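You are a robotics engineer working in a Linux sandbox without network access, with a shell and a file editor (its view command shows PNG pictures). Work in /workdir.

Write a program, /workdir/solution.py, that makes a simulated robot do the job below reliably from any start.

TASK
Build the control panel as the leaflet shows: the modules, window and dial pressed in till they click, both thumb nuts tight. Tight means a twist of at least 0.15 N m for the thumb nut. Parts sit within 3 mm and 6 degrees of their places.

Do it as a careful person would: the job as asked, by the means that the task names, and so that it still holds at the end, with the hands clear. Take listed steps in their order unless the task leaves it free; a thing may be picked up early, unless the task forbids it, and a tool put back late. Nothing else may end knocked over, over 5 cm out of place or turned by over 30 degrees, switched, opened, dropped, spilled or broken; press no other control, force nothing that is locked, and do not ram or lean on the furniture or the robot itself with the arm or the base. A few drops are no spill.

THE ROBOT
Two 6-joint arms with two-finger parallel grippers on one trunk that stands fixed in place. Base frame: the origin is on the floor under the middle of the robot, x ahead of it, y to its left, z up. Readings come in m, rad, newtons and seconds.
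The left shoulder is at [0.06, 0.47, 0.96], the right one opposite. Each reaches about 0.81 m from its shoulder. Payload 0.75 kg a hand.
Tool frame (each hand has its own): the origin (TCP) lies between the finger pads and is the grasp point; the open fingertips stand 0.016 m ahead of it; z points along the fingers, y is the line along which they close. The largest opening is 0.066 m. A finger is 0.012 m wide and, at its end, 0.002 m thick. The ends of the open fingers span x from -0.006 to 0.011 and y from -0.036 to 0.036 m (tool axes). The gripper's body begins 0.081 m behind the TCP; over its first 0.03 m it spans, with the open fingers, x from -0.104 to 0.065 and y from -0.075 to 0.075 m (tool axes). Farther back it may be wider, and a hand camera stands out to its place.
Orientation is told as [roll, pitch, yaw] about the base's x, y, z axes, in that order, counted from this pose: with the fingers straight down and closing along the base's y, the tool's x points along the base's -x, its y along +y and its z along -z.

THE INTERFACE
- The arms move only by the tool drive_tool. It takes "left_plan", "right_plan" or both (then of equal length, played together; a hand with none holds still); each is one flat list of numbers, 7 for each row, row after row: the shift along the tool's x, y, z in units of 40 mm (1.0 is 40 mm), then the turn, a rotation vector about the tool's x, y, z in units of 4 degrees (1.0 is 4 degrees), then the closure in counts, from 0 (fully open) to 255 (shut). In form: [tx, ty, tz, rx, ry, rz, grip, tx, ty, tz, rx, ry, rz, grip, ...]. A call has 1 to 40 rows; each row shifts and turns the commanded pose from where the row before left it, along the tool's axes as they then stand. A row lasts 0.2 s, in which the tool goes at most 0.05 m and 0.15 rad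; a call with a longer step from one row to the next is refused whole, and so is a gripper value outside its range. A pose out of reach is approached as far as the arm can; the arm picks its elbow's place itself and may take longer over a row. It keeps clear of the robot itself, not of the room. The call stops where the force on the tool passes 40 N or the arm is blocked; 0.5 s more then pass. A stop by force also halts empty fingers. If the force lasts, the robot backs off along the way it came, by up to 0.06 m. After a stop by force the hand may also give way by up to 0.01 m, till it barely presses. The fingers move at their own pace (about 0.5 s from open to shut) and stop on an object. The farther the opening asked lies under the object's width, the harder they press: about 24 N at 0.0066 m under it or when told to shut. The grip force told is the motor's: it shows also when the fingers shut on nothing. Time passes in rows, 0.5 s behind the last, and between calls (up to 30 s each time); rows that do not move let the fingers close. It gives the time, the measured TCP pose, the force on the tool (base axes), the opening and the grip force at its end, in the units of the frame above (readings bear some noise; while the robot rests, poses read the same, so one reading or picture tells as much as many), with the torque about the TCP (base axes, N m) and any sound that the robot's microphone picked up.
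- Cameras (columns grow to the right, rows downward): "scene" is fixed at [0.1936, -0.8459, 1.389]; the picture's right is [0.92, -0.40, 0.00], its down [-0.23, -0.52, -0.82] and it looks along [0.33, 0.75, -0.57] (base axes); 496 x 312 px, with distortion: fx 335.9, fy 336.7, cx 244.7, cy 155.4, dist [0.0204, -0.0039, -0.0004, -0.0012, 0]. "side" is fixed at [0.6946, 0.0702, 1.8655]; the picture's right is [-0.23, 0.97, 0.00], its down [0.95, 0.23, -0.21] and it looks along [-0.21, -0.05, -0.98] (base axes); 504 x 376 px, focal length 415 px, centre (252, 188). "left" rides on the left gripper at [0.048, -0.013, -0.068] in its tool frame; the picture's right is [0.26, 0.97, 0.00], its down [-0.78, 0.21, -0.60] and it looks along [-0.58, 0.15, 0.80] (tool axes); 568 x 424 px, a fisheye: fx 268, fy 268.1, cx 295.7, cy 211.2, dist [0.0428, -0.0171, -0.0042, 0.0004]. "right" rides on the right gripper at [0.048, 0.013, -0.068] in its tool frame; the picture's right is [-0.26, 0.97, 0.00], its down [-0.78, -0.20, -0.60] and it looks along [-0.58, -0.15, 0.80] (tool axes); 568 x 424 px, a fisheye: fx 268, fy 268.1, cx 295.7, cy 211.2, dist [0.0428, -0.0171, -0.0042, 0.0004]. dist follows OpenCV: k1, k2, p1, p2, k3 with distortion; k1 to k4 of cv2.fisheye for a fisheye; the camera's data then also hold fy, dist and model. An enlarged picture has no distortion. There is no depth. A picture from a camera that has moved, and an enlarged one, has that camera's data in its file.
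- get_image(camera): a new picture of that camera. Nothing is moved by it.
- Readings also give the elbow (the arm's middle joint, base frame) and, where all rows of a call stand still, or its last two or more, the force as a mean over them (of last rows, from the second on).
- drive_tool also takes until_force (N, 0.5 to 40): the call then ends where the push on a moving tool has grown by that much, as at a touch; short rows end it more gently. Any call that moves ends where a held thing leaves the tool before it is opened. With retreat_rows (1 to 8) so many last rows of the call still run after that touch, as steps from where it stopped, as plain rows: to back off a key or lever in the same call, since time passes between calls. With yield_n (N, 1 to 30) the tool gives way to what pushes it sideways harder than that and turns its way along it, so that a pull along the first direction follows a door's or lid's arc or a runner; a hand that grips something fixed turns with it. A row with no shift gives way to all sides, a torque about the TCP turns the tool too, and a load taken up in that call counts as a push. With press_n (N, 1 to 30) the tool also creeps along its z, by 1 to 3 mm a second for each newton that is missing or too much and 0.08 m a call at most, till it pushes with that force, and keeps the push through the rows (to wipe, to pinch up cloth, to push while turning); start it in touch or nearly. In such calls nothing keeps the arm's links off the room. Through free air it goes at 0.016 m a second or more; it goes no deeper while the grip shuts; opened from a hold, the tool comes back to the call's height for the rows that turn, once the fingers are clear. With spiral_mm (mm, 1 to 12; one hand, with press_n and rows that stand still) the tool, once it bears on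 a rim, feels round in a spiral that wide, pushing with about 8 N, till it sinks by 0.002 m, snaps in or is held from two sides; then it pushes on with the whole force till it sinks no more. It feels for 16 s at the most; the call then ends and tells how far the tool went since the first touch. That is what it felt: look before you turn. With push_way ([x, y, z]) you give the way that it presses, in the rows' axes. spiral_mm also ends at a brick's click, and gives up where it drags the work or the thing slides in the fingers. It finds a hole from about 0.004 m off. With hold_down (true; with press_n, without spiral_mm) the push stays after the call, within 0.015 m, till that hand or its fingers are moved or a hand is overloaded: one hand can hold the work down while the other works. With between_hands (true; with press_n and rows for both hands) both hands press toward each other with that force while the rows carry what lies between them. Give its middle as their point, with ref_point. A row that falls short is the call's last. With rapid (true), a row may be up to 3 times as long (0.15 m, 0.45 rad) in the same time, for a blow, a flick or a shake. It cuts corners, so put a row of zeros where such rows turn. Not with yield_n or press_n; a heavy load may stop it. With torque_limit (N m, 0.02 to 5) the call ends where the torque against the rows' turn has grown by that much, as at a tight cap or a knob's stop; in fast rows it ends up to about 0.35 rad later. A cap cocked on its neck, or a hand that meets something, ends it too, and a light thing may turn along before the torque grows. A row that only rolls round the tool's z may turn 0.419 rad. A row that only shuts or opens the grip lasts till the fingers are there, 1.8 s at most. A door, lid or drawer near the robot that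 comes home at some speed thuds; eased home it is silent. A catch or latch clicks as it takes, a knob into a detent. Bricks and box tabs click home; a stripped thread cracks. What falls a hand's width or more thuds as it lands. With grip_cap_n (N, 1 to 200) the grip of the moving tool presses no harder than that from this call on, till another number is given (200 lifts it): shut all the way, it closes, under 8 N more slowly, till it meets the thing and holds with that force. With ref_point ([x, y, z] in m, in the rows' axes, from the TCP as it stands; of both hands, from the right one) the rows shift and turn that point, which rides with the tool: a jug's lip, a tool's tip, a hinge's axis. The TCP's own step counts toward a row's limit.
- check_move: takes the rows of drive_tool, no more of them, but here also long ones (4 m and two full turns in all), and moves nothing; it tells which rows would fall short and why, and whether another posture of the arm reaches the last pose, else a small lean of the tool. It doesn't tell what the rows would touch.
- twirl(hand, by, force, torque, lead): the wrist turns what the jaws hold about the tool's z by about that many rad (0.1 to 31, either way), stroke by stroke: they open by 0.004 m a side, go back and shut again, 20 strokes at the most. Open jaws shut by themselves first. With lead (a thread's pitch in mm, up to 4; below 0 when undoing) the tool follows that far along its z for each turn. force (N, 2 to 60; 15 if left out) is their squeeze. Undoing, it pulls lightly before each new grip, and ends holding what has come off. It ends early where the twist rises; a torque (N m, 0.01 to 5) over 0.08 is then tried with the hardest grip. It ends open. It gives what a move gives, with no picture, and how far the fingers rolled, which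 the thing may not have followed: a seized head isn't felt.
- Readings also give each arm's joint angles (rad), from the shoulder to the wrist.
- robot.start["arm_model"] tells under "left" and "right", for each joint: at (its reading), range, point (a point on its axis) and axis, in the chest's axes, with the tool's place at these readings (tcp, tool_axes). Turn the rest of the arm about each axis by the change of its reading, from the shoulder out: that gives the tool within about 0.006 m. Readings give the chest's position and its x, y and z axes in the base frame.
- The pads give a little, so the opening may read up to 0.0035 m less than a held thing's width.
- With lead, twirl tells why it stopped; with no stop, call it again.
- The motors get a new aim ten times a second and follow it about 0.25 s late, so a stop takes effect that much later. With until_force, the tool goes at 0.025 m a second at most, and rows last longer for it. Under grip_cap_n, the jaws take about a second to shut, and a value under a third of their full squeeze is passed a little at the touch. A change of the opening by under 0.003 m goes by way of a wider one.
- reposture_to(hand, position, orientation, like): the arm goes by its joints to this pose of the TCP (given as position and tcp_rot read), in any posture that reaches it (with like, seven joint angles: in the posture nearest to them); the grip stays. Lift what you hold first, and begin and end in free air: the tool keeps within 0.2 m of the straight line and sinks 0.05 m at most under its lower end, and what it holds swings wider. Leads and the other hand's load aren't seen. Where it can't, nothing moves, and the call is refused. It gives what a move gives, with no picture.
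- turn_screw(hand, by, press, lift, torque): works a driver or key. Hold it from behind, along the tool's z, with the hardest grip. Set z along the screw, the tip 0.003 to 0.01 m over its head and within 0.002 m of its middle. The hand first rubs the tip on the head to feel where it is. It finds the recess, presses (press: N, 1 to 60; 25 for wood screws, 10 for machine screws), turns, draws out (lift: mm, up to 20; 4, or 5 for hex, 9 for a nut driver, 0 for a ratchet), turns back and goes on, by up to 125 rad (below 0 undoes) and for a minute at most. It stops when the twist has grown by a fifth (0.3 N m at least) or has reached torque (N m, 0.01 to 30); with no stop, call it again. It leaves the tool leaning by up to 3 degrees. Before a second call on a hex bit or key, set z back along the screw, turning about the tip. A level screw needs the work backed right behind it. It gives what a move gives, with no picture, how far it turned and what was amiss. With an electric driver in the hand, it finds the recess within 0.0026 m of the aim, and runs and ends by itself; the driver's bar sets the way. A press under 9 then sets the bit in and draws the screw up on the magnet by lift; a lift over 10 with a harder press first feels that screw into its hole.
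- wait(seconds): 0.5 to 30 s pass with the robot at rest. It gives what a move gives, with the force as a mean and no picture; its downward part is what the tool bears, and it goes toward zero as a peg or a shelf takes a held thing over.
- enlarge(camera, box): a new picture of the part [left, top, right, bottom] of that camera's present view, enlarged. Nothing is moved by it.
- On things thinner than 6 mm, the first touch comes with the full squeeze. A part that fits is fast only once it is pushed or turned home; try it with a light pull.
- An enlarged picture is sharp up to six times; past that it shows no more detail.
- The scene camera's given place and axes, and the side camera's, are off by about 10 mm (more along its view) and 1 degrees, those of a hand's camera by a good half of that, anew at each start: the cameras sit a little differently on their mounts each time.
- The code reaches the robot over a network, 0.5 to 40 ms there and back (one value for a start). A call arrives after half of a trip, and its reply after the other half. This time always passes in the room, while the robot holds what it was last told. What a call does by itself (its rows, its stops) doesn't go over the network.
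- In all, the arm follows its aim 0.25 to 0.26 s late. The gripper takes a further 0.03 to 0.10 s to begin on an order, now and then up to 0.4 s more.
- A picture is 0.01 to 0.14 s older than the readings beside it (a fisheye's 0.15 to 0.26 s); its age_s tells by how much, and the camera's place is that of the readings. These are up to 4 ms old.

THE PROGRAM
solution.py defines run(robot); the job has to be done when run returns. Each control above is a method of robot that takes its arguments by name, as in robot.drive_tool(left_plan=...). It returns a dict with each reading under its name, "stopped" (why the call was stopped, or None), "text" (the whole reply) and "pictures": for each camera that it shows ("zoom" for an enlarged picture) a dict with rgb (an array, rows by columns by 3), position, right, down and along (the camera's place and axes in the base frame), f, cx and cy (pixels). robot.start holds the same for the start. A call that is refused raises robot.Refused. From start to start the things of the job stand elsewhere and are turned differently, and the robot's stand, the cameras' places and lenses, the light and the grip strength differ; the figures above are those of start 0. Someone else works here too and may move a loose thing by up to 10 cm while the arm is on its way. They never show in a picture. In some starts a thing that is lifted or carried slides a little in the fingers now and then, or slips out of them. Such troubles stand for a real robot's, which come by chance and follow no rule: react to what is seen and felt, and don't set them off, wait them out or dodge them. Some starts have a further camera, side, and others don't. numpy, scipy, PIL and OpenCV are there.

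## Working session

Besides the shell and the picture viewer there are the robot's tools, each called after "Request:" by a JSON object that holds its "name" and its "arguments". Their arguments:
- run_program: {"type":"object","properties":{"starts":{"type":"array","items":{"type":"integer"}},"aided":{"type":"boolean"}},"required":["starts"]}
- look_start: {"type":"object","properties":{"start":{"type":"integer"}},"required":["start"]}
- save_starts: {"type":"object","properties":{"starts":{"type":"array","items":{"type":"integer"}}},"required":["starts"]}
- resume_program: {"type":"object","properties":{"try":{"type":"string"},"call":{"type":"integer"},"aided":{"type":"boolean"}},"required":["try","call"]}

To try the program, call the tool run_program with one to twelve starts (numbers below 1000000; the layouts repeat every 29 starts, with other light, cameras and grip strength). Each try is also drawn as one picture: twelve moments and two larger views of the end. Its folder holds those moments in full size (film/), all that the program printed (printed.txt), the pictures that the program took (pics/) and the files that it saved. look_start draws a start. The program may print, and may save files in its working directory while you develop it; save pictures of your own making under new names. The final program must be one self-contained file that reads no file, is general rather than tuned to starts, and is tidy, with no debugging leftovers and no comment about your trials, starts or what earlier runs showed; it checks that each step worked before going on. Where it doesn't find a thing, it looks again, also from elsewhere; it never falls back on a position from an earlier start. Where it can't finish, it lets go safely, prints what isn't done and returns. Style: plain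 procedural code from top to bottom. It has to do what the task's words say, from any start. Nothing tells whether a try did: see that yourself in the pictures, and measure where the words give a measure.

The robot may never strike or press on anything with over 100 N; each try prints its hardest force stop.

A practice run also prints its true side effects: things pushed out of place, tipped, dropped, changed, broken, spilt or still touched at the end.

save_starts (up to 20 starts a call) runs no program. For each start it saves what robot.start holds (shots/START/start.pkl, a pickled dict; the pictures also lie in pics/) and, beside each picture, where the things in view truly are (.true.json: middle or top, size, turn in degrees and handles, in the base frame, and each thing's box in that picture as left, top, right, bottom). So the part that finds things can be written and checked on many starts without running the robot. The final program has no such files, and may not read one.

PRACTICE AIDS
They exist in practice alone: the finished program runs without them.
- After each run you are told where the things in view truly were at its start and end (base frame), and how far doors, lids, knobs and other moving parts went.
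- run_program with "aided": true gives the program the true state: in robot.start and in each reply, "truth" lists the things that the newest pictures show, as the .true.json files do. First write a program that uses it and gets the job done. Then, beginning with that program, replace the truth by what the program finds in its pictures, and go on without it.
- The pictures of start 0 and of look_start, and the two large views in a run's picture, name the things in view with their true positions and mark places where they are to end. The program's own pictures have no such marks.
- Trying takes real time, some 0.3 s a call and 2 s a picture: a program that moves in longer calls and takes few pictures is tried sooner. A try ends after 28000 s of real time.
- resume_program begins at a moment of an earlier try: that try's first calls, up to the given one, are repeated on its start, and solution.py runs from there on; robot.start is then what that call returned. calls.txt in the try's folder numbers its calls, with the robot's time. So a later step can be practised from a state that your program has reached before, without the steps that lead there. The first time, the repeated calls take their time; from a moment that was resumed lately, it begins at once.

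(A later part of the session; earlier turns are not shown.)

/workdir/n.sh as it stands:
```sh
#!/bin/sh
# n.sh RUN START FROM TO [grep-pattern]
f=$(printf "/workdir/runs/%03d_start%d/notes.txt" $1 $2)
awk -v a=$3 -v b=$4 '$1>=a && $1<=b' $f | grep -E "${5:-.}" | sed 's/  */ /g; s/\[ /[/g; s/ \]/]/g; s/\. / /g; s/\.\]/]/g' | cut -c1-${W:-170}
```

```bash
cd /workdir && cat src/70_handling.py
```

```text
# ---------------------------------------------------------------- picking up and putting down

def smooth(share):
    share = np.clip(share, 0, 1)
    return share * share * (3 - 2 * share)


def ease_down(arm, pose):
    """Goes over the pose and eases down to it."""
    if not arm["in step"]:
        get_in_step(arm)
    start = tool_pose(arm)
    way = difference(shifted(pose, 0.5 * MM * Z), start)
    times = np.linspace(0, 1, 4 + int(np.linalg.norm(way[:3]) / (5 * MM) + np.linalg.norm(way[3:]) / 0.06))[1:]
    shares = [np.where(np.arange(6) == 2, smooth((time - 0.1) / 0.9), smooth(time / 0.5)) for time in times]
    push(arm, [(nudged(start, share * way), np.zeros(3)) for share in shares])


def approach(arm, pose, tolerance, lever=0):
    """Eases down to the pose, and corrects its aim till it is within the tolerance.

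    That holds for points as far from the tool as the lever, too. Both are in mm.
    """
    aim, blocked = pose, 0
    ease_down(arm, aim)
    for grace in np.arange(0, 0.6, 0.1):
        miss, yaw = difference(pose, tool_pose(arm))[:3] / MM, difference(pose, tool_pose(arm))[5]
        note("  approach", miss, yaw / DEG, np.round(arm["lag"] * 1e3))
        if max(np.hypot(*miss[:2]), abs(yaw) * lever) < tolerance + grace and abs(miss[2]) < 1.3 + 2 * grace:
            return
        blocked += miss[2] < -3.5
        if blocked > 2:
            raise RuntimeError("something is in the way")
        if np.hypot(*miss[:2]) > 3.5 or miss[2] > 1.3 or pose[2, 2] > -0.7:
            aim = shifted(aim, np.clip(miss, -3, 3) * [0.15, 0.15, 0.25] * MM)
            move(arm, shifted(tool_pose(arm), max(miss[2] + 8, 5) * MM * Z))
            ease_down(arm, aim)
        else:
            steer(arm, np.clip(miss, -5, [5, 5, 0]) * MM, yaw)


def relax(arm, rest=0):
    """Leaves the tool where it is, each joint's command in the middle of its play."""
    drive(arm, [arm["angles"] + play_of(arm, tool_pose(arm)).mean(0)], rest)


def lift(arm, height, rest=0):
    pose = tool_pose(arm)
    move(arm, shifted(pose, 2 * MM * Z), shifted(pose, 0.3 * height * Z), shifted(pose, height * Z), pace=0.4, rest=rest)


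def lift_off(arm):
    """Takes the load off the fingertips by the shoulder alone, so that they don't scrape."""
    lag = arm["lag"].copy()
    lag[1] = play_of(arm, tool_pose(arm))[0, 1] - 0.008
    drive(arm, [arm["angles"] + lag])


def reach_for(bench, thing, choice):
    """Brings the open fingers to the thing, after a last look at it from just above."""
    arm = choice["arm"]
    set_gap(arm, max(choice["gap"], 0.025))
    travel(bench, arm, shifted(thing["pose"] @ choice["reach"], 0.035 * Z))
    if thing["seat"] is not None:
        seen = sight_panel(bench, look(arm, carry(thing["pose"] @ choice["reach"], PAD), 0.12))
    else:
        target = carry(thing["pose"] @ choice["reach"], PAD) if is_large(thing) else middle_of(thing)
        view, others = look(arm, target, min(thing["model"]["radius"], 0.1) + 0.02), neighbours(bench, thing, thing["pose"])
        score, pose = recognise(view, thing, [shifted(thing["pose"], z * MM * Z) for z in (0, -3, 3)], 9, others)
        note(" hover", score, difference(pose, thing["pose"]) / U)
        show(view, thing["model"], pose, others, score)
        seen = score > (0.68 if is_large(thing) else 0.5)
        thing["pose"] = pose if seen else thing["pose"]
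    if not seen:
        raise RuntimeError(f"the {thing['name']} isn't where it was")
    set_gap(arm, choice["gap"])
    approach(arm, thing["pose"] @ choice["reach"], 1.2)


def grasp(bench, thing, choice):
    arm = choice["arm"]
    reach_for(bench, thing, choice)
    set_gap(arm, 0)
    drive(arm, [], 3)
    note(" gap", arm["gap"] / MM, choice["width"] / MM)
    if not choice["width"] - 4 * MM < arm["gap"] < choice["width"] + 6 * MM:
        release(bench, arm, choice["gap"])
        raise RuntimeError(f"the fingers missed the {thing['name']}")


def release(bench, arm, gap):
    """Opens the fingers where they are, and lifts them clear."""
    hold, bench["hold"] = bench["hold"], None
    relax(arm)
    if hold:
        hold["thing"]["pose"] = tool_pose(arm) @ inverse(hold["grip"])
    set_gap(arm, gap)
    drive(arm, [], 3)
    lift(arm, 0.035)


def gauge(bench, thing):
    """Tells by the fingers' opening whether a block stands or lies."""
    side = BLOCKS.index(thing["name"])
    thing["pose"] = min((tipped(thing, thing["pose"], angle) for angle in (0, 90)), key=lambda pose: abs(pose[2, side]))
    target = dict(thing, pinches=thing["pinches"][side::2])
    choice = best_grip(bench, target, np.zeros((2, 1)), danger_zones(height_map(bench, [thing])))
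    if choice["cost"] < 15:
        grasp(bench, thing, choice)
        misses = np.abs(thing["model"]["size"] - choice["arm"]["gap"] - PADS_GIVE)
        release(bench, choice["arm"], choice["gap"])
        note(" gauge", misses / MM)
        if misses[2] < misses[side]:
            thing["pose"] = tipped(thing, thing["pose"], -90)


def check_hold(bench):
    """Measures how the thing lies in the fingers. It may slide and pivot between the pads, and seldom cants."""
    hold = bench["hold"]
    arm, thing = hold["arm"], hold["thing"]
    if arm["gap"] < hold["width"] - 4 * MM:
        raise RuntimeError(f"the {thing['name']} has slipped out of the fingers")
    pad = carry(tool_pose(arm), PAD)
    target = pad if is_large(thing) else carry(tool_pose(arm) @ inverse(hold["grip"]), thing["model"]["middle"])
    view = look(arm, target, min(thing["model"]["radius"], 0.1) + 0.012)
    tool, score, pose = tool_pose(arm), -1, None
    axes = np.kron(np.eye(2), tool[:3, :3])
    for enough, most_pitch, most_cant in ((0.72, 5, 0), (0.66, 50, 0), (0, 45, 30)):
        angles = sorted(np.mgrid[-most_cant:most_cant + 1:5, -most_pitch:most_pitch + 1:5, :1].reshape(3, -1).T * DEG,
                        key=np.linalg.norm)
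        guesses = [tool @ pivoted(angle) @ inverse(hold["grip"]) for angle in angles]
        doubt = spread(4, 8) if most_cant or is_large(thing) else spread([4, 1, 4], [0.7, 5, 0.7])
        result = recognise(view, thing, guesses, 4 + most_pitch / 10, (), axes @ doubt @ axes.T)
        note(" hold", result[0], difference(inverse(tool) @ result[1], inverse(hold["grip"])) / U)
        if result[0] > score + 0.07:
            score, pose = result
        if score > enough:
            break
    show(view, thing["model"], pose, (), score)
    if score < (0.6 if is_large(thing) else 0.42):
        raise RuntimeError(f"the {thing['name']} can't be made out between the fingers")
    thing["pose"], hold["grip"] = pose, inverse(pose) @ tool


def set_down(bench, pose):
    """Puts the held thing down at about that pose."""
    hold = bench["hold"]
    arm, tool = hold["arm"], pose @ hold["grip"]
    move(arm, shifted(tool, 8 * MM * Z), shifted(tool, 4 * MM * Z), shifted(tool, -MM * Z), pace=0.15, rest=1)
    for _ in range(3):
        before = tool_pose(arm)
        move(arm, shifted(before, -3 * MM * Z))
        if before[2, 3] - tool_pose(arm)[2, 3] < 1.2 * MM:
            break
    note(" set down", difference(tool_pose(arm), tool) / U)
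    release(bench, arm, opening(hold["width"], 7))


def let_go(bench):
    """Ends a try that went wrong: puts down what is held, and lifts the hands clear."""
    hold = bench["hold"]
    if hold:
        arm, thing = hold["arm"], hold["thing"]
        thing["pose"] = tool_pose(arm) @ inverse(hold["grip"])
        try:
            relax(arm, rest=2)
            if arm["gap"] > 3 * MM:
                pose = best_stopover(bench, hold)[1]
                travel(bench, arm, shifted(pose @ hold["grip"], 0.02 * Z))
                set_down(bench, pose)
            else:
                middle = middle_of(thing)
                thing["pose"] = resting(thing["model"], thing["pose"][:3, :3], middle, height_map(bench, [thing])[cells(middle)])
        except RuntimeError:
            release(bench, arm, opening(hold["width"], 5))
        bench["hold"] = None
    for arm in bench["arms"]:
        if tool_pose(arm)[2, 3] < bench["station"][2, 3] + 0.06:
            lift(arm, 0.04)


# ---------------------------------------------------------------- fitting parts to their seats

# How far above its seat a part first meets the socket or the peg that it goes into or over, in mm.
ENTRY = {"circuit board": 22, "selector switch": 4.7, "display": 4.7, "buzzer": 3.9, "coding plug": 4.7, "relay": 4.7,
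         "grey button": 9.9, "green button": 9.9, "red button": 9.9, "light ring": 24, "fascia": 15, "thumb nut": 12,
         "dial": 12, "window": 3, "switch with its ring": 23}
ON_SHAFT = ("light ring", "dial")
# The parts that are let go so many mm above their seats, to slide down by themselves.
LET_GO = {"light ring": 19.5, "thumb nut": 6.5}
# Where a small part is tried on its seat after each look, in mm toward the shoulder and sideways.
TRIES = [[(0, 0), (1.7, 0), (-1.7, 0)], [(0, 0), (0.8, 1.7), (0.8, -1.7), (3.3, 0)],
         [(-1, 1.7), (-1, -1.7), (-3.3, 0), (2.6, 1.7), (2.6, -1.7)]]
CLICKING = ("selector switch", "display", "buzzer", "coding plug", "relay", "window", "dial")


def height_over(hold, goal):
    """How far the held thing is above the goal, in mm."""
    return ((tool_pose(hold["arm"]) @ inverse(hold["grip"]))[2, 3] - goal[2, 3]) / MM


def sink(bench, goal, tool, enough):
    """Lowers the part bit by bit to enough mm over the goal, wriggling it where it is held up. Gives the height reached."""
    hold = bench["hold"]
    arm, name = hold["arm"], hold["thing"]["name"]
    step, radius, load, patience = ((3, 1.2, 1, 3) if is_large(hold["thing"]) else
                                    (1.2, 0, 0, 0) if name in ON_SHAFT else (1.8, 0.8, 1.1, 3))
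    height, held_up, stalls = height_over(hold, goal), 0, 0
    while height > enough and stalls <= patience and not has_clicked(bench):
        tool = frame(tool[:3, :3], np.where([height < ENTRY[name] - 2] * 2 + [True], tool_pose(arm)[:3, 3], tool[:3, 3]))
        if stalls:
            angles = np.linspace(0, 2 * np.pi, 4 + 2 * stalls)
            push(arm, [(shifted(tool, (radius * stalls * way - step * Z) * MM), stalls * (0.2 * way - load * Z))
                       for way in [*np.c_[np.cos(angles), np.sin(angles), 0 * angles], np.zeros(3)]], 1)
        else:
            miss = 0.8 * difference(tool, tool_pose(arm)) * (height > ENTRY[name] - 0.5)
            steer(arm, miss[:3] - step * MM * Z, miss[5])
        before, height = height, height_over(hold, goal)
        note("  down", stalls, difference(tool_pose(arm) @ inverse(hold["grip"]), goal)[:3] / MM - ENTRY[name] * Z)
        held_up = max(held_up + 0.8 * step - (before - height), 0)
        stalls = stalls + 1 if before - height < 0.6 and held_up > np.clip(height - ENTRY[name] + 1.5, 2, 4) else 0
    return height


def feel_in(bench, goal, tries):
    """Tries the part on its seat here and there, till it goes in."""
    hold = bench["hold"]
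    arm, name, large = hold["arm"], hold["thing"]["name"], is_large(hold["thing"])
    inward, enough = toward_shoulder(arm, goal[:3, 3]), LET_GO.get(name, 0.5)
    hover = ENTRY[name] + (4.5 if large else 2.8 if name in ON_SHAFT else 2.5)
    for k, (x, y) in enumerate(tries):
        tool = shifted(goal @ hold["grip"], (x * inward + y * np.cross(Z, inward) + hover * Z) * MM)
        if k:
            lift_off(arm)
            lift(arm, (max(hover - height_over(hold, goal), 3) + 3) * MM)
        elif name == "circuit board":
            approach(arm, shifted(tool, 16 * MM * Z), 1.2)
        approach(arm, tool, 0.7, 200 * large)
        height = sink(bench, goal, tool, enough)
        note(" try", name, x, y, "lean", int(np.arccos(-tool[2, 2]) / DEG), height - ENTRY[name], bench["sounds"])
        if height <= max(enough, 0.4 * ENTRY[name], 1.75) or has_clicked(bench):
            return True
    return False


def slip_on_shaft(bench, goal):
    """Lets the dial go right over the shaft's tip, since any side force would lever the selector switch out."""
    hold = bench["hold"]
    arm = hold["arm"]
    tool = aim = shifted(goal @ hold["grip"], (ENTRY["dial"] + 2) * MM * Z)
    for tolerance in np.linspace(0.5, 1.1, 16) * MM:
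        ease_down(arm, aim)
        if "pop" in bench["sounds"]:
            raise RuntimeError("the selector switch has come loose")
        miss = difference(tool, tool_pose(arm))
        note("  approach", miss[:3] / MM, miss[5] / DEG, np.round(arm["lag"] * 1e3))
        if np.hypot(*miss[:2]) < tolerance and miss[2] > -2.5 * tolerance:
            set_gap(arm, opening(hold["width"], 3))
            drive(arm, [], 2)
            return True
        aim = nudged(aim, 0.25 * miss)
        move(arm, shifted(tool_pose(arm), (miss[2] + 9 * MM) * Z))
    return False


def clicks_missing(bench):
    """How many parts have yet to click: a part snaps as it goes home, and pops if it comes out again."""
    return max(0, len(bench["sounds"]) - 2 * bench["sounds"].count("snap"))


def has_clicked(bench):
    return "due" in bench["sounds"] and not clicks_missing(bench)


def tap(bench, thing):
    """Presses a part in its seat with the fingertips, ever harder till it is heard. They straddle the selector's shaft."""
    straddling = thing["model"] is SELECTOR
    ring = [ring for ring in things_named(bench, "light ring") if straddling and is_near(ring, middle_of(thing), 0.01)]
    top = (12 + 10 * len(ring)) * MM if straddling else thing["model"]["size"][2]
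    target = dict(thing, pinches=[((0, 0, top / MM + 4), ANY_WAY, 9 * straddling, 0)], failed=[])
    choice = best_grip(bench, target, np.zeros((2, 1)), danger_zones(height_map(bench, [thing, *ring])))
    note(" tap", thing["name"], choice["cost"])
    if choice["cost"] >= 80:
        raise RuntimeError(f"there is no way to press the {thing['name']}")
    arm, reach = choice["arm"], choice["reach"]
    # The soft arm pushes outward as it pushes down, so its way slants inward.
    way = (0.35 * toward_shoulder(arm, middle_of(thing)) - Z) * MM
    lowest = carry(reach, np.array([4 - np.clip(50 * reach[2, 0], -5, 5), 0, 15]) * MM)
    reach = shifted(reach, top * Z - lowest - 7 * way @ thing["pose"][:3, :3])
    heard = len(bench["sounds"])
    reach_for(bench, thing, dict(choice, reach=reach, gap=18 * MM * straddling))
    push(arm, [(shifted(tool_pose(arm), 1.5 * way), np.zeros(3))])
    step = np.linalg.solve(chain(arm, arm["angles"])[1], np.r_[way, 0, 0, 0])
    for size in [0.8] * 16 + [2] * 5:
        if len(bench["sounds"]) == heard:
            drive(arm, [arm["angles"] + arm["lag"] + size * step])
            note("  press", difference(tool_pose(arm), thing["pose"] @ reach)[:3] / MM - 7 * way / MM, np.round(arm["lag"] * 1e3))
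    lift_off(arm)
    lift(arm, 0.035)


def goals_of(bench, thing, seat):
    """The poses in which the thing sits right on the seat."""
    return bench["things"][0]["pose"] @ seat @ thing["alike"]


def hover_over(thing, goal, grip, height=32):
    """The tool's pose so many mm over the seat's entry, drawn back till the camera sees the seat past the part."""
    tool = goal @ grip
    return shifted(tool, ((ENTRY[thing["name"]] + height) * Z - 0.4 * height * unit(tool[:3, 0] * [1, 1, 0])) * MM)


def put_in_seat(bench, seat, which):
    """Brings the held part into its seat, and presses it home."""
    hold = bench["hold"]
    arm, thing = hold["arm"], hold["thing"]
    name = thing["name"]
    for attempt, tries in enumerate(TRIES[1:2] if is_large(thing) else TRIES):
        over = hover_over(thing, goals_of(bench, thing, seat)[which], hold["grip"])
        if attempt:
            lift(arm, 0.015)
            move(arm, over, rest=2)
        else:
            travel(bench, arm, over)
        check_hold(bench)
        if not is_large(thing) and not sight_panel(bench, look(arm, goals_of(bench, thing, seat)[0][:3, 3], 0.11)):
            raise RuntimeError("the panel isn't where it was")
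        goal = goals_of(bench, thing, seat)[which]
        if slip_on_shaft(bench, goal) if name == "dial" else feel_in(bench, goal, tries):
            break
        truth(arm, name)
    else:
        raise RuntimeError(f"the {name} doesn't go into its seat")
    release(bench, arm, opening(hold["width"], 3))
    if name in ON_SHAFT:
        thing["pose"] = goal
    truth(arm, name)


def bear_down(bench, thing, seat):
    """Grips a large part that is held up on the posts, and wriggles it down."""
    choice = best_grip(bench, thing, np.zeros((2, 1)), danger_zones(height_map(bench)))
    note(" bear down", choice["cost"])
    if choice["cost"] < 80:
        grasp(bench, thing, choice)
        bench["hold"] = dict(choice, thing=thing, stops=[])
        try:
            sink(bench, levelled(bench, thing["pose"], seat), tool_pose(choice["arm"]), 0.5)
        finally:
            release(bench, choice["arm"], opening(choice["width"], 3))


def is_on_panel(bench, thing, margin=0.018):
    return (np.abs(carry(inverse(bench["things"][0]["pose"]), middle_of(thing))) < HOUSING["size"] / 2 + margin)[:2].all()


def plan_grip(bench, thing, goals):
    thing["origin"] = thing["pose"]
    choice, stops = plan_route(bench, thing, goals)
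    if choice["cost"] >= 80:
        raise RuntimeError(f"there is no way to grip the {thing['name']}")
    note(" plan", choice["arm"]["name"], choice["cost"], "lean", np.arccos(min(1, -(thing["pose"] @ choice["reach"])[2, 2])) / DEG, "width", choice["width"] / MM, "stretch", stretch(choice["arm"], thing["pose"] @ choice["reach"]) / MM)
    return dict(choice, thing=thing, stops=stops)


def pick_up(bench, hold):
    """Grips and lifts the thing. The grip counts as failed till the thing has been put down well."""
    thing = hold["thing"]
    thing["failed"].append((thing["pose"] @ hold["reach"])[:3, :3])
    grasp(bench, thing, hold)
    thing["handled"], bench["hold"] = True, hold
    lift(hold["arm"], 0.03, 2)
    check_hold(bench)


def put_down(bench, pose):
    hold = bench["hold"]
    travel(bench, hold["arm"], shifted(pose @ hold["grip"], 0.02 * Z))
    check_hold(bench)
    set_down(bench, pose)
    hold["thing"]["failed"].pop()


def put_aside(bench, thing):
    """Takes the thing to a free place on the mat."""
    hold = plan_grip(bench, thing, thing["pose"][None])
    pick_up(bench, hold)
    put_down(bench, best_stopover(bench, hold)[1])


def carry_toward_seat(bench, thing, seat):
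    """Takes the part into its seat, or to the next stopover on the way."""
    on_mat = thing["pose"][2, 2] > 0.98 and abs(thing["pose"][2, 3] - bench["station"][2, 3]) < 2.5 * MM
    if thing["name"] in BLOCKS and (thing["handled"] or not on_mat):
        gauge(bench, thing)
    hold = plan_grip(bench, thing, goals_of(bench, thing, seat))
    arm, goal = hold["arm"], goals_of(bench, thing, seat)[0]
    hides_panel = is_large(thing) and is_on_panel(bench, thing)
    if is_large(thing) and not hides_panel and strain(arm, goal @ hold["grip"]) < 15:
        set_gap(arm, FULL_GAP)
        travel(bench, arm, hover_over(thing, goal, hold["grip"], 110))
        if not sight_panel(bench, look(arm, goal[:3, 3], 0.2)):
            find_panel(bench)
    pick_up(bench, hold)
    zones = danger_zones(height_map(bench, [thing]))
    (cost,), (which,) = seating_costs(arm, thing, goals_of(bench, thing, seat), hold["grip"][None], [hold["width"]], zones)
    detour, pose = best_stopover(bench, hold)
    note(" seat cost", cost, "detour", detour)
    if cost < detour + 1.5 and not hides_panel:
        put_in_seat(bench, seat, which)
        thing["failed"].pop()
    else:
        put_down(bench, pose)
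```

```bash
cd /workdir && cat src/40_arms.py; cat dev/e24.py; cat res.py
```

```text
# ---------------------------------------------------------------- the arms

JOINTS = [0, 1, 3, 4, 5, 6]
TOOL_DOWN = np.diag([-1.0, 1.0, -1.0])
TOOL_LENGTH = 0.2
ARM_LENGTH = 0.606
HAND_RADIUS = 0.135
FULL_GAP = 0.066
STIFFNESS = np.array([70, 220, 200, 50, 60, 20])
# How far a joint's command has to lead it to turn it backward, and forward; and how that grows with the reach.
LAG = np.array([[-4.8, -7, -18, -2.5, -3, -4], [5, 6, -2.5, 1.5, 0.8, 4.5]]) * 1e-3
LAG_BY_REACH = np.array([[0, -59, 0, 0, 0, 0], [0, -29, 0, 0, 0, 0]]) * 1e-3


def chain(arm, angles):
    """The tool's pose at these joint angles, and its derivative by them."""
    pose, axes, points = np.eye(4), [], []
    for axis, point, angle in zip(arm["axes"], arm["points"], angles - arm["at"]):
        axes.append(pose[:3, :3] @ axis)
        points.append(carry(pose, point))
        rotation = turn(axis * angle)
        pose = pose @ frame(rotation, point - rotation @ point)
    pose = pose @ arm["tool"]
    return pose, np.hstack([np.cross(axes, pose[:3, 3] - points), axes]).T


def solve(arm, pose, angles):
    """The joint angles near the given ones that bring the tool to the pose."""
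    for _ in range(8):
        reached, slope = chain(arm, angles)
        step = np.linalg.solve(slope.T @ slope + 1e-6 * np.eye(6), slope.T @ difference(pose, reached))
        angles = angles + step / max(1, np.abs(step).max() / 0.4)
        if np.abs(step).max() < 2e-3:
            break
    return angles


def take_readings(arm, reply):
    name = arm["name"]
    rotation = Rotation.from_euler("xyz", reply[name + "_tcp_rot"]).as_matrix() @ TOOL_DOWN
    arm["read"] = frame(rotation, reply[name + "_position"])
    arm["angles"] = solve(arm, arm["read"], np.array(reply[name + "_joint angles"])[JOINTS])
    arm["gap"] = reply[name + "_finger_gap"]
    arm["sounds"] += re.findall("snap|pop", str(reply.get("heard")))


def make_arm(robot, name):
    model = robot.start["arm_model"][name]
    chest = frame(np.transpose(robot.start["chest axes"]), robot.start["chest position"])
    arm = {"robot": robot, "name": name, "grip": 0, "lag": np.zeros(6), "in step": False, "waiting": False, "sounds": [],
           "errors": np.zeros(12), "white": np.full(3, 4.8), "rack": frame(None, 9 * X),
           "at": np.array(model["at"])[JOINTS], "points": carry(chest, np.array(model["point"])[JOINTS]),
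           "axes": unit(np.array(model["axis"])[JOINTS] @ chest[:3, :3].T),
           "tool": chest @ frame(turn(turn_vector(np.transpose(model["tool_axes"]))), model["tcp"])}
    arm["shoulder"] = arm["points"][1]
    take_readings(arm, robot.start)
    arm["lens"] = robot.start["pictures"][name]
    arm["mount"] = inverse(arm["read"]) @ picture_pose(arm["lens"])
    return arm


def tool_pose(arm):
    """Where the tool truly is, allowing for the joints' zero errors."""
    return chain(arm, arm["angles"] + arm["errors"][:6])[0]


def drive(arm, aims, rest=0, **options):
    """Commands the joint angles in aims one row each, then rests for so many rows."""
    last, plan = chain(arm, arm["angles"] + arm["lag"])[0], []
    for angles in aims:
        pose = chain(arm, angles)[0]
        step = inverse(last) @ pose
        shift, vector = step[:3, 3], turn_vector(step[:3, :3])
        count = int(max(np.linalg.norm(shift) / 0.049, np.linalg.norm(vector) / (0.44 if "rapid" in options else 0.148))) + 1
        for k in range(count):
            plan += [*(turn(-vector * k / count) @ shift / count / 0.04), *(vector / count / (4 * DEG)), arm["grip"]]
        last = pose
    plan += [0, 0, 0, 0, 0, 0, arm["grip"]] * rest
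    aim = aims[-1] if len(aims) else arm["angles"] + arm["lag"]
    for first in range(0, len(plan), 280):
        rows = [float(number) for number in plan[first:first + 280]]
        reply = arm["robot"].drive_tool(**{arm["name"] + "_plan": rows}, **options)
        take_readings(arm, reply)
        arm["lag"] = aim - arm["angles"]
        if reply["stopped"]:
            arm["lag"], arm["in step"] = np.zeros(6), False
            raise RuntimeError(reply["stopped"])
        if "out of reach" in reply["text"]:
            arm["lag"], arm["in step"] = np.clip(arm["lag"], *(LAG + 0.5 * LAG_BY_REACH)), False
            raise RuntimeError(f"the {arm['name']} arm falls short")
    return reply


def get_in_step(arm):
    """Commands outright the pose that the rows should add up to, since their sum drifts and a stop cuts it short."""
    aim = arm["angles"] + arm["lag"]
    pose = chain(arm, aim)[0]
    with suppress(arm["robot"].Refused):
        take_readings(arm, arm["robot"].reposture_to(
            hand=arm["name"], position=pose[:3, 3].tolist(), like=np.insert(aim, 2, 0).tolist(),
            orientation=Rotation.from_matrix(pose[:3, :3] @ TOOL_DOWN).as_euler("xyz").tolist()))
        arm["lag"], arm["in step"] = aim - arm["angles"], True


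def toward_shoulder(arm, point):
    return unit((arm["shoulder"] - point) * [1, 1, 0])


def lean_and_twist(arm, pose):
    """The tool's lean from the upright, and its roll from having the camera toward the shoulder."""
    axis = np.cross(-Z, pose[:3, 2])
    lean = unit(axis) * np.arctan2(np.linalg.norm(axis), -pose[2, 2])
    side = turn(-lean) @ pose[:3, 0]
    inward = arm["shoulder"] - carry(pose, -TOOL_LENGTH * Z)
    return lean, np.arctan2(inward[0] * side[1] - inward[1] * side[0], inward[:2] @ side[:2])


def posed(arm, place, lean, twist):
    leaning = turn(lean)
    inward = arm["shoulder"] - place - TOOL_LENGTH * leaning[:, 2]
    return frame(leaning @ turn(Z * (np.arctan2(-inward[1], -inward[0]) + twist)) @ TOOL_DOWN, place)


def from_rack(arm, tools, shifts=0.0):
    """The level way from the rack beside the bench to the body of the hand."""
    body = carry(inverse(arm["rack"]), tools[..., :3, 3] - 0.11 * tools[..., :3, 2] + shifts)
    return np.minimum(body[..., :2], -1e-6) @ arm["rack"][:3, :2].T


def between(arm, start, end, pace=1.0):
    """The poses of a straight move, one for each row, bent where it would overstretch the arm or near the rack."""
    ends = [np.hstack([pose[:3, 3], *lean_and_twist(arm, pose)]) for pose in (start, end)]
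    change = ends[1] - ends[0]
    angle = max(np.linalg.norm(change[3:]), np.linalg.norm(difference(end, start)[3:]))
    count = int(max(np.linalg.norm(change[:3]) / 0.04, angle / 0.13) / pace) + 1
    for state in np.linspace(*ends, count + 1)[1:]:
        pose = posed(arm, state[:3], state[3:6], state[6])
        away = from_rack(arm, pose)
        pose = shifted(pose, unit(away) * max(0, HAND_RADIUS - np.linalg.norm(away)))
        wrist = carry(pose, -TOOL_LENGTH * Z) - arm["shoulder"]
        yield shifted(pose, unit(wrist) * min(0, ARM_LENGTH - 0.007 - np.linalg.norm(wrist)))


def play_of(arm, pose):
    return LAG + LAG_BY_REACH * np.linalg.norm((carry(pose, -0.15 * Z) - arm["shoulder"])[:2])


def push(arm, targets, rest=0, **options):
    """Leads the tool through (pose, force) pairs, one a row.

    Each joint's command leads it by enough to overcome its friction, and to press with the force by its softness.
    """
    angles, before, lag, aims = arm["angles"] + arm["errors"][:6], arm["angles"], arm["lag"], []
    for pose, force in targets:
        angles = solve(arm, pose, angles)
        aim = angles - arm["errors"][:6] + force @ chain(arm, angles)[1][:3] / STIFFNESS
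        before, lag = aim, np.clip(lag + 8 * (aim - before), *play_of(arm, pose))
        aims.append(aim + lag)
    return drive(arm, aims, rest, **options)


def move(arm, *poses, pace=1.0, rest=0):
    """Takes the tool along straight lines through the poses."""
    if not arm["in step"]:
        get_in_step(arm)
    legs = zip((tool_pose(arm), *poses), poses)
    push(arm, [(pose, np.zeros(3)) for start, end in legs for pose in between(arm, start, end, pace)], rest)


def steer(arm, shift, yaw):
    """Shifts and turns the tool a little. The arm only sinks; the wrist, which has the least friction, does the rest."""
    tool, slope = chain(arm, arm["angles"] + arm["errors"][:6])
    along = tool[:3, 2]
    swing = np.cross(along, shift - Z * (shift @ along) / along[2]) / TOOL_LENGTH
    swing += along * (yaw - swing[2]) * along[2]
    drive(arm, [arm["angles"] + arm["lag"] + np.linalg.solve(slope, np.r_[shift, swing])])


def set_gap(arm, gap):
    """Sets the opening that the next rows ask for."""
    arm["grip"] = float(np.clip(255 * (1 - gap / FULL_GAP), 0, 255))
def run(robot):
    robot=Log(robot); bench=resume(robot,BLOB,1255,True); bench['sounds'][:]=[]
    for arm in bench['arms']:
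        arm['waiting']=False; arm['sounds']=bench['sounds']; take_readings(arm,robot.start); arm['lag']=play_of(arm,tool_pose(arm)).mean(0); get_in_step(arm)
    dial=things_named(bench,'dial')[0]; find(bench,dial); bench['sounds'][:]=['due','snap','pop']
    clear_shaft(bench,dial); fit_part(bench,STEPS[17:]); print('done')
# usage: res.py RUN START STATE dev/eNN.py -> debug solution.py + BLOB (pickled bench) + that experiment's run()
import sys,pickle,base64,numpy as np,os
os.system('sh /workdir/build.sh')
r,s,n=map(int,sys.argv[1:4]); b=pickle.load(open('/workdir/runs/%03d_start%d/state%04d.pkl'%(r,s,n),'rb'))
for a in b['arms']: a['lens']=dict(a['lens'],rgb=np.zeros((424,568,0)))
open('/workdir/solution.py','a').write('BLOB=%r\n'%base64.b64encode(pickle.dumps(b))+open(sys.argv[4]).read()); os.system('python3 /workdir/dev/lint.py')
```

```bash
cd /workdir && python3 sh.py recognise buried_share seek fit spread new_thing; grep -n "RINGED_SELECTOR\|^SELECTOR\|^DIAL\|^RING\|switch with its ring\|\"dial\"\|\"selector switch\"\|\"light ring\"" src/20_parts.py; cat dev/rp.py; ls runs/042_start185 | head -30
```

```text
def recognise(view, kind, guesses, shift, others=(), doubt=spread(4, 8), count=10):
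    """The best of the guesses, each free to be shift mm off. The first, and so many promising ones, are fitted.

    Gives how convincing it is, and its pose.
    """
    model = kind["model"]
    scale = view["f"] / np.linalg.norm(carry(guesses[0], model["middle"]) - view["pose"][:3, 3])
    shrink = int(np.clip(min(model["radius"], 0.025) * scale / 18, 2, 8))
    slid = [slide(view, model, guess, shift * MM * scale, shrink, others) for guess in guesses]
    best = sorted(slid, key=lambda s: -s[0] - likeliness(kind, s[1]))[:count]
    doubt, results = doubt / (1 + (0.4 * MM * scale) ** 2), []
    for pose, favour in [(guesses[0], 0.02), (slid[0][1], 0.02)] + [(pose, 0) for _, pose in best]:
        found = fit(view, model, pose, doubt, others, 3 * shrink + 4)
        found = fit(view, model, found["pose"], doubt, others, 8)
        score = found["share"] * min(1.0, 0.5 + 2.5 * colour_share(view, kind, found["pose"], IN_SHADOW))
        score *= 1 - buried_share(model, found["pose"], others)
        results.append((score + favour + likeliness(kind, found["pose"]), score, found["pose"]))
    _, score, pose = max(results, key=lambda r: r[0])
    return score + min(0, likeliness(kind, pose)), with_mark(view, pose) if model is DIAL else pose

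def buried_share(model, pose, others):
    """How much of the model's core would lie within the other things or under them."""
    core = carry(pose, model["middle"] + 0.6 * (model["skin"] - model["middle"]))
    tops = np.max([0 * core[:, 2], *(top_heights(*other, core[:, :2]) for other in others)], axis=0)
    return np.mean(tops > core[:, 2] + 3 * MM)

def seek(view, model, pose, shift, angle, others=(), tilt=2.0):
    """Fits a large model that may be shift mm from the pose in any direction, and turned by angle degrees."""
    sight = pose[:3, 3] - view["pose"][:3, 3]
    radius = shift * MM * view["f"] / np.linalg.norm(sight)
    guesses = [nudged(pose, np.r_[depth * MM * unit(sight), yaw * DEG * Z])
               for depth in np.linspace(-0.7, 0.7, 2 * (shift // 8) + 1) * shift * (shift >= 8)
               for yaw in np.linspace(-angle, angle, 2 * int(angle / 1.5) + 1)]
    slid = sorted((slide(view, model, guess, radius, 3, others) for guess in guesses), key=lambda s: -s[0])
    return max((fit(view, model, guess, spread(shift, [tilt, tilt, max(angle, tilt)]), others) for _, guess in slid[:3]),
               key=lambda found: found["share"])

def fit(view, model, pose, doubt, others=(), reach=12):
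    """Draws the model onto the edges of the picture, held to the given pose as its doubt says.

    Gives the pose, the information that the picture adds, and the share of the outline that lies on an edge.
    """
    stiffness, prior = np.linalg.inv(doubt), pose
    for reach, widths in ((reach, np.geomspace(reach / 2, 1.6, 8)), (5, (2.0, 1.5, 1.2, 1.0, 1.0))):
        line = outline(view, model, pose, others)
        if len(line["points"]) < 16:
            return {"pose": pose, "information": np.zeros((6, 6)), "share": 0.0}
        offsets, strength = edge_candidates(view, line, int(reach))
        for width in widths:
            moved, slope = edge_motion(view, line, pose)
            misses = offsets - moved[:, None]
            votes = strength * np.exp(-0.5 * (misses / width) ** 2)
            total = votes.sum(1)
            weights = line["weight"] / (total + 0.15) * min(1.0, 60 / len(total)) / (0.6 * width) ** 2
            information = slope.T @ (slope * (weights * total)[:, None])
            pull = slope.T @ (weights * (votes * misses).sum(1)) + stiffness @ difference(prior, pose)
            pose = nudged(pose, np.linalg.solve(information + stiffness, pull))
    found = (np.minimum(3 * strength, 1) * np.exp(-0.5 * (misses / 1.5) ** 2)).max(1)
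    return {"pose": pose, "information": information, "share": np.average(found, weights=line["weight"])}

def spread(shift, angle):
    """Covariance of a step, from standard deviations in mm and degrees, for all axes or for each."""
    return np.diag(np.r_[np.ones(3) * shift * MM, np.ones(3) * angle * DEG] ** 2)

def new_thing(name, pose=None):
    return dict(KINDS[name], name=name, pose=pose, seat=None, handled=False, upended=False, failed=[])

51:SELECTOR = shape(1, prism(0, 0, 28, 28, 0, 12, 0.6), prism(0, 0, 6, None, 12, 35.2),
59:RING = shape(1, prism(0, 0, 37, None, 0, 1.5, holes=[(0, 0, 8.3, None)], weight=(0, 0)),
62:RINGED_SELECTOR = shape(1, *SELECTOR["solids"],
67:DIAL = shape(1.5, prism(0, 0, 45.9, None, 0, 18.1, weight=(0.7, 1)), prism(0, 0, 42, None, 18.1, 20, weight=(0.2, 0)))
103:    "selector switch": kind(SELECTOR, 4, (0.225, 0.6, -0.7, -0.05, -1.8, 0.4),
113:    "light ring": kind(RING, 0, (-0.16, -0.04, 0.05, 0.16, -0.7, 1.2), [((0, 0, 5.5), ANY_WAY, 40, 0)], (Z,), True),
114:    "switch with its ring": kind(RINGED_SELECTOR, 4, (-0.16, 0.6, -0.7, 0.16, -1.8, 1.2), [((0, 0, 29), ANY_WAY, 6, 0)]),
116:    "dial": dict(kind(DIAL, 0, PALE_GREY, [((0, 0, 11), ANY_WAY, 46, 0)]), alike=np.eye(4)[None]),
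126:    ("selector switch", (-85, 0, 10)), ("display", (32, 20, 10)),
129:    ("light ring", (-85, 0, 22)),
132:    ("dial", (-85, 0, 34)), ("window", (32, 20, 30)),
# replay helpers: from rp import * ; view(run,n), state(run,n), draw(), sheet()
import sys; sys.path.insert(0,'/workdir/dev')
import an,glob,pickle,types
from an import callpic,rundir,load
globals().update(an.lib()); U=np.repeat([MM,DEG],3); np.set_printoptions(precision=1,suppress=True,linewidth=200)
G=fit.__globals__; G['note']=lambda *a:None; G['show']=lambda *a:None; G['U']=U
def state(run,n):
    fs=sorted(glob.glob(rundir(run)+'/state*.pkl')); f=([fs[0]]+[f for f in fs if int(f[-8:-4])<=n])[-1]; b=pickle.load(open(f,'rb'))
    b['things']=[dict(KINDS[t['name']],**t) for t in b['things']]; return b
def full(b):
    K=b['station']; F=b['fixtures']=ground(K,MAP_SPOTS).astype(np.float32); stamp(F,STATION,K); stamp(F,LEAFLET,K@LEAFLET_STAND); return b
def view_of(run,n):
    p=callpic(run,n); L=an._L[run]; name=L[n][1]['camera']; a=[a for a in state(run,n)['arms'] if a['name']==name][0]
    r=[c[2] for c in L[:n] if 'left_position' in c[2]][-1]; a.setdefault('sounds',[]); take_readings(a,r)
    a['robot']=types.SimpleNamespace(enlarge=lambda **k:{'pictures':{'zoom':p}}); v=look(a,[.5,0,.75],.1); v['target']=on_level(v,np.array([v['free'].shape[::-1]])/2,.757)[0]; v['arm']=a; return v
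def shown(run):
    o={}
    with open(rundir(run)+'/shown.pkl','rb') as f:
        while True:
            try: n,k,p,ot,s=pickle.load(f); o[n]=(k,p,[(KINDS[a]['model'],b) for a,b in ot],s)
            except EOFError: return o
IM=[]
def draw(v,model,pose,text='',others=(),crop=100):
    im=(255*(np.clip(v['smooth'],0,255)/255)**.7).astype(np.uint8)[...,::-1].copy()
    if model:
        for u in outline(v,model,pose,others,limit=900)['pixels']: cv2.circle(im,tuple(int(x) for x in np.round(u*16)),12,(255,0,255),-1,cv2.LINE_AA,4)
    h,w=im.shape[:2]; i,j=h*(100-crop)//200,w*(100-crop)//200; IM.append((im[i:h-i,j:w-j],text))
def sheet(S=230):
    ims=[]
    for im,t in IM:
        k=S/max(im.shape[:2]); im=cv2.resize(im,(int(im.shape[1]*k),int(im.shape[0]*k)),interpolation=cv2.INTER_AREA); cv2.putText(im,t,(2,12),0,.45,(0,255,255),1); ims.append(np.pad(im,((0,S-im.shape[0]),(0,S-im.shape[1]),(0,0))))
    c=min(len(ims),1400//S); ims+=[ims[0]*0]*(-len(ims)%c); cv2.imwrite('/workdir/tmp/a.png',np.vstack([np.hstack(ims[i:i+c]) for i in range(0,len(ims),c)]))
calls.txt
film
film.png
log.pkl
notes.txt
pics
printed.txt
shown.pkl
solution.py
state1289.pkl
v1260.jpg
v1263.jpg
v1266.jpg
v1272.jpg
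v1277.jpg
v1284.jpg
v1292.jpg
v1295.jpg
v1298.jpg
v1301.jpg
v1310.jpg
v1313.jpg
v1316.jpg
v1319.jpg
v1372.jpg
v1375.jpg
v1378.jpg
v1381.jpg
v1438.jpg
v1441.jpg
```

```bash
cd /workdir && W=130 ./n.sh 42 185 1255 1400; cat dev/log.py
```

```text
1260 mark 1.01 5.89
1260 mark 1.01 5.89
1260 examine dial left 0.65 [-1.2 -0.1 -0.9] tilt 6.40 foot 31.84
1263 mark 1.00 -82.64
1263 mark 1.00 147.42
1263 examine dial left 0.64 [-1.2 -1.3 -0.1] tilt 0.71 foot 34.76
1263 plan left 0.35 lean 9.30 width 46.00 stretch 571.03
1266 mark 0.73 -0.05
1266 hover 0.67 [1 0.5 -0.4 -0 -1.2 -0]
1267 approach [2.2 -2.4 3.5] -0.15 [4 -15 -5 1 -13 1]
1269 approach [0.3 0.5 -0.7] 0.21 [3 -8 -10 -1 4 2]
1270 gap 44.60 46.00
1272 mark 0.55 2.47
1272 hold 0.68 [-0.2 -0.3 -0.7 -0.8 -5.4 -2.4]
1272 mark 0.55 2.47
1272 hold 0.68 [-0.2 -0.3 -0.7 -0.8 -5.4 -2.4]
1273 meeting 9.59 [270 0 -50] 0.00
1277 held 0.13 [0.9 -1.4 4.7 9.9 -0.3 -2.6]
1284 mark 0.54 -1.11
1284 hold 0.57 [-0.1 0.1 0.5 -0.1 -0.8 1.1]
1284 mark 0.55 -2.89
1284 hold 0.74 [0.1 0.2 0.1 1.1 5.4 2.8]
1286 set down [10.6 -8.8 24.5 -2.2 -2.8 0.1]
1289 STEP 17 dial 0 call 1289 t=2037 cpu=8
1292 mark 1.12 0.12
1292 mark 1.12 0.12
1292 examine dial left 0.66 [5.1 -1.4 -21.1] tilt 1.59 foot 3.00
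1295 mark 1.05 1.65
1295 mark 1.05 48.26
1295 examine dial left 0.45 [6.4 4.9 -18.3] tilt 8.80 foot 3.00
1298 mark 0.85 -0.32
1298 mark 0.85 -158.95
1298 examine dial left 0.46 [1.3 -5.2 -18] tilt 9.71 foot 3.00
1301 mark 0.98 -124.79
1301 mark 0.98 -124.79
1301 examine dial left 0.55 [14.4 -7.5 -8] tilt 96.30 foot 3.00
1307 search dial 1.99 [426.3 210.5 765.2]
1310 mark 0.92 -84.68
1310 mark 0.91 -53.07
1310 examine dial left 0.45 [2 -3.1 10.6] tilt 35.47 foot 3.00
1313 mark 1.07 -84.71
1313 mark 1.07 58.73
1313 examine dial left 0.38 [1.2 1.7 0.4] tilt 3.21 foot 3.00
1316 mark 0.85 -84.42
1316 mark 0.85 -118.57
1316 examine dial left 0.60 [-1.5 -15.5 -0.1] tilt 1.97 foot 3.00
1319 mark 1.04 -120.32
1319 mark 0.01 -61.11
1319 examine dial left 0.53 [10.7 -7.2 12.9] tilt 98.57 foot 3.00
1368 search dial 1.60 [425.7 211.7 764.3]
1372 mark 0.89 -77.99
1372 mark 0.89 166.52
1372 examine dial left 0.44 [1.7 -3.5 10.5] tilt 36.65 foot 1.77
1375 mark 1.05 -85.20
1375 mark 1.05 -124.50
1375 examine dial left 0.38 [4.3 2.9 5] tilt 13.34 foot 3.00
1378 mark 0.02 -94.57
1378 mark 0.86 -178.04
1378 examine dial left 0.49 [-2 -8.1 4.3] tilt 11.24 foot 3.00
1381 mark 0.01 -19.72
1381 mark 0.01 43.53
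1381 examine dial left 0.45 [0.6 -6 4.9] tilt 12.94 foot 3.00


import pickle, time, os
np.set_printoptions(precision=2,suppress=True,linewidth=200)
LOG=[]
class Log:
    def __init__(s,robot):
        s.r=robot; s.start=robot.start; s.Refused=robot.Refused; s.f=open('log.pkl','wb'); s.put('start',{},robot.start); s.last=robot.start; s.n=0; s.shown=0; LOG.append(s)
    def put(s,name,kw,r):
        q={k:(v if k!='pictures' else {c:{a:b for a,b in p.items() if a!='rgb'} for c,p in v.items()}) for k,v in r.items()}
        pickle.dump((name,kw,q,time.time()),s.f); s.f.flush()
    def __getattr__(s,name):
        def f(**kw):
            r=getattr(s.r,name)(**kw); s.put(name,kw,r); s.n+=1
            if 'left_position' in r:
                s.last=r
                x=[l for l in r['text'].split('\n') if l.strip() and not l.startswith(('left_','right_','time','chest','left joints','right joints','stops so far'))]
                if x and name not in('enlarge','get_image'): note('   TEXT',' | '.join(x)[:400])
            return r
        return f
U=np.repeat([MM,DEG],3)
def note(*a): print(LOG[0].n,*[('%.2f'%x if isinstance(x,(float,np.floating)) else ' '.join(str(np.round(x,1)).split()) if isinstance(x,np.ndarray) else x) for x in a],file=open('notes.txt','a'))
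def calls(bench):
    b=dict(bench,fixtures=None,arms=[dict(a,robot=None) for a in bench['arms']],things=[{k:v for k,v in t.items() if k not in KINDS[t['name']]} for t in bench['things']])
    pickle.dump(b,open('state%04d.pkl'%LOG[0].n,'wb'))
    return '%d t=%d cpu=%d'%(LOG[0].n,LOG[0].last['time'],time.process_time())
def show(view,model,pose,others,score):
    pickle.dump((LOG[0].n,[k for k in KINDS if KINDS[k]['model'] is model],pose,[([k for k in KINDS if KINDS[k]['model'] is m][0],p) for m,p in others],score),open('shown.pkl','ab'))
    im=(255*(np.clip(view['smooth'],0,255)/255)**.7).astype(np.uint8)[...,::-1].copy()
    for u in outline(view,model,pose,others,limit=900)['pixels']: cv2.circle(im,tuple(int(x) for x in np.round(u*16)),12,(255,0,255),-1,cv2.LINE_AA,4)
    cv2.putText(im,'%d %.2f'%(LOG[0].n,score),(4,28),0,1,(0,255,255),2); cv2.imwrite('v%04d.jpg'%LOG[0].n,im)
def truth(arm,name):
    if 'truth' not in arm['robot'].start: return
    T=arm['robot'].get_image(camera='side' if 'side' in arm['robot'].start['pictures'] else 'scene')['truth']
    H=[t for t in T if t['name']=='panel housing']; C=[t for t in T if t['name'].replace('push ','').replace(' module','')==name]
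    if H and C:
        H=H[0]; t=min(C,key=lambda t:np.linalg.norm(t['centre']-tool_pose(arm)[:3,3])); d=turn(-Z*H['yaw']*DEG)@(np.array(t['centre'])-H['centre'])
        note('   TRUE',name,d[:2]/MM,'foot',(t['foot_top_z'][0]-.749)/MM,'yaw',t['yaw']-H['yaw'],'tilt',t['tilt'],'housing',H['centre'][:2],H['yaw'])
def resume(robot,blob,n,aided):
    import base64
    b=pickle.loads(base64.b64decode(blob)); robot.n=n
    if aided: robot.start=dict(robot.start,truth=[],pictures={})
    for a in b['arms']: a['robot']=robot
    b['things']=[dict(KINDS[t['name']],**t) for t in b['things']]; K=b['station']
    F=b['fixtures']=ground(K,MAP_SPOTS).astype(np.float32); stamp(F,STATION,K); stamp(F,LEAFLET,K@LEAFLET_STAND); robot.last={'time':0}
    return b
```

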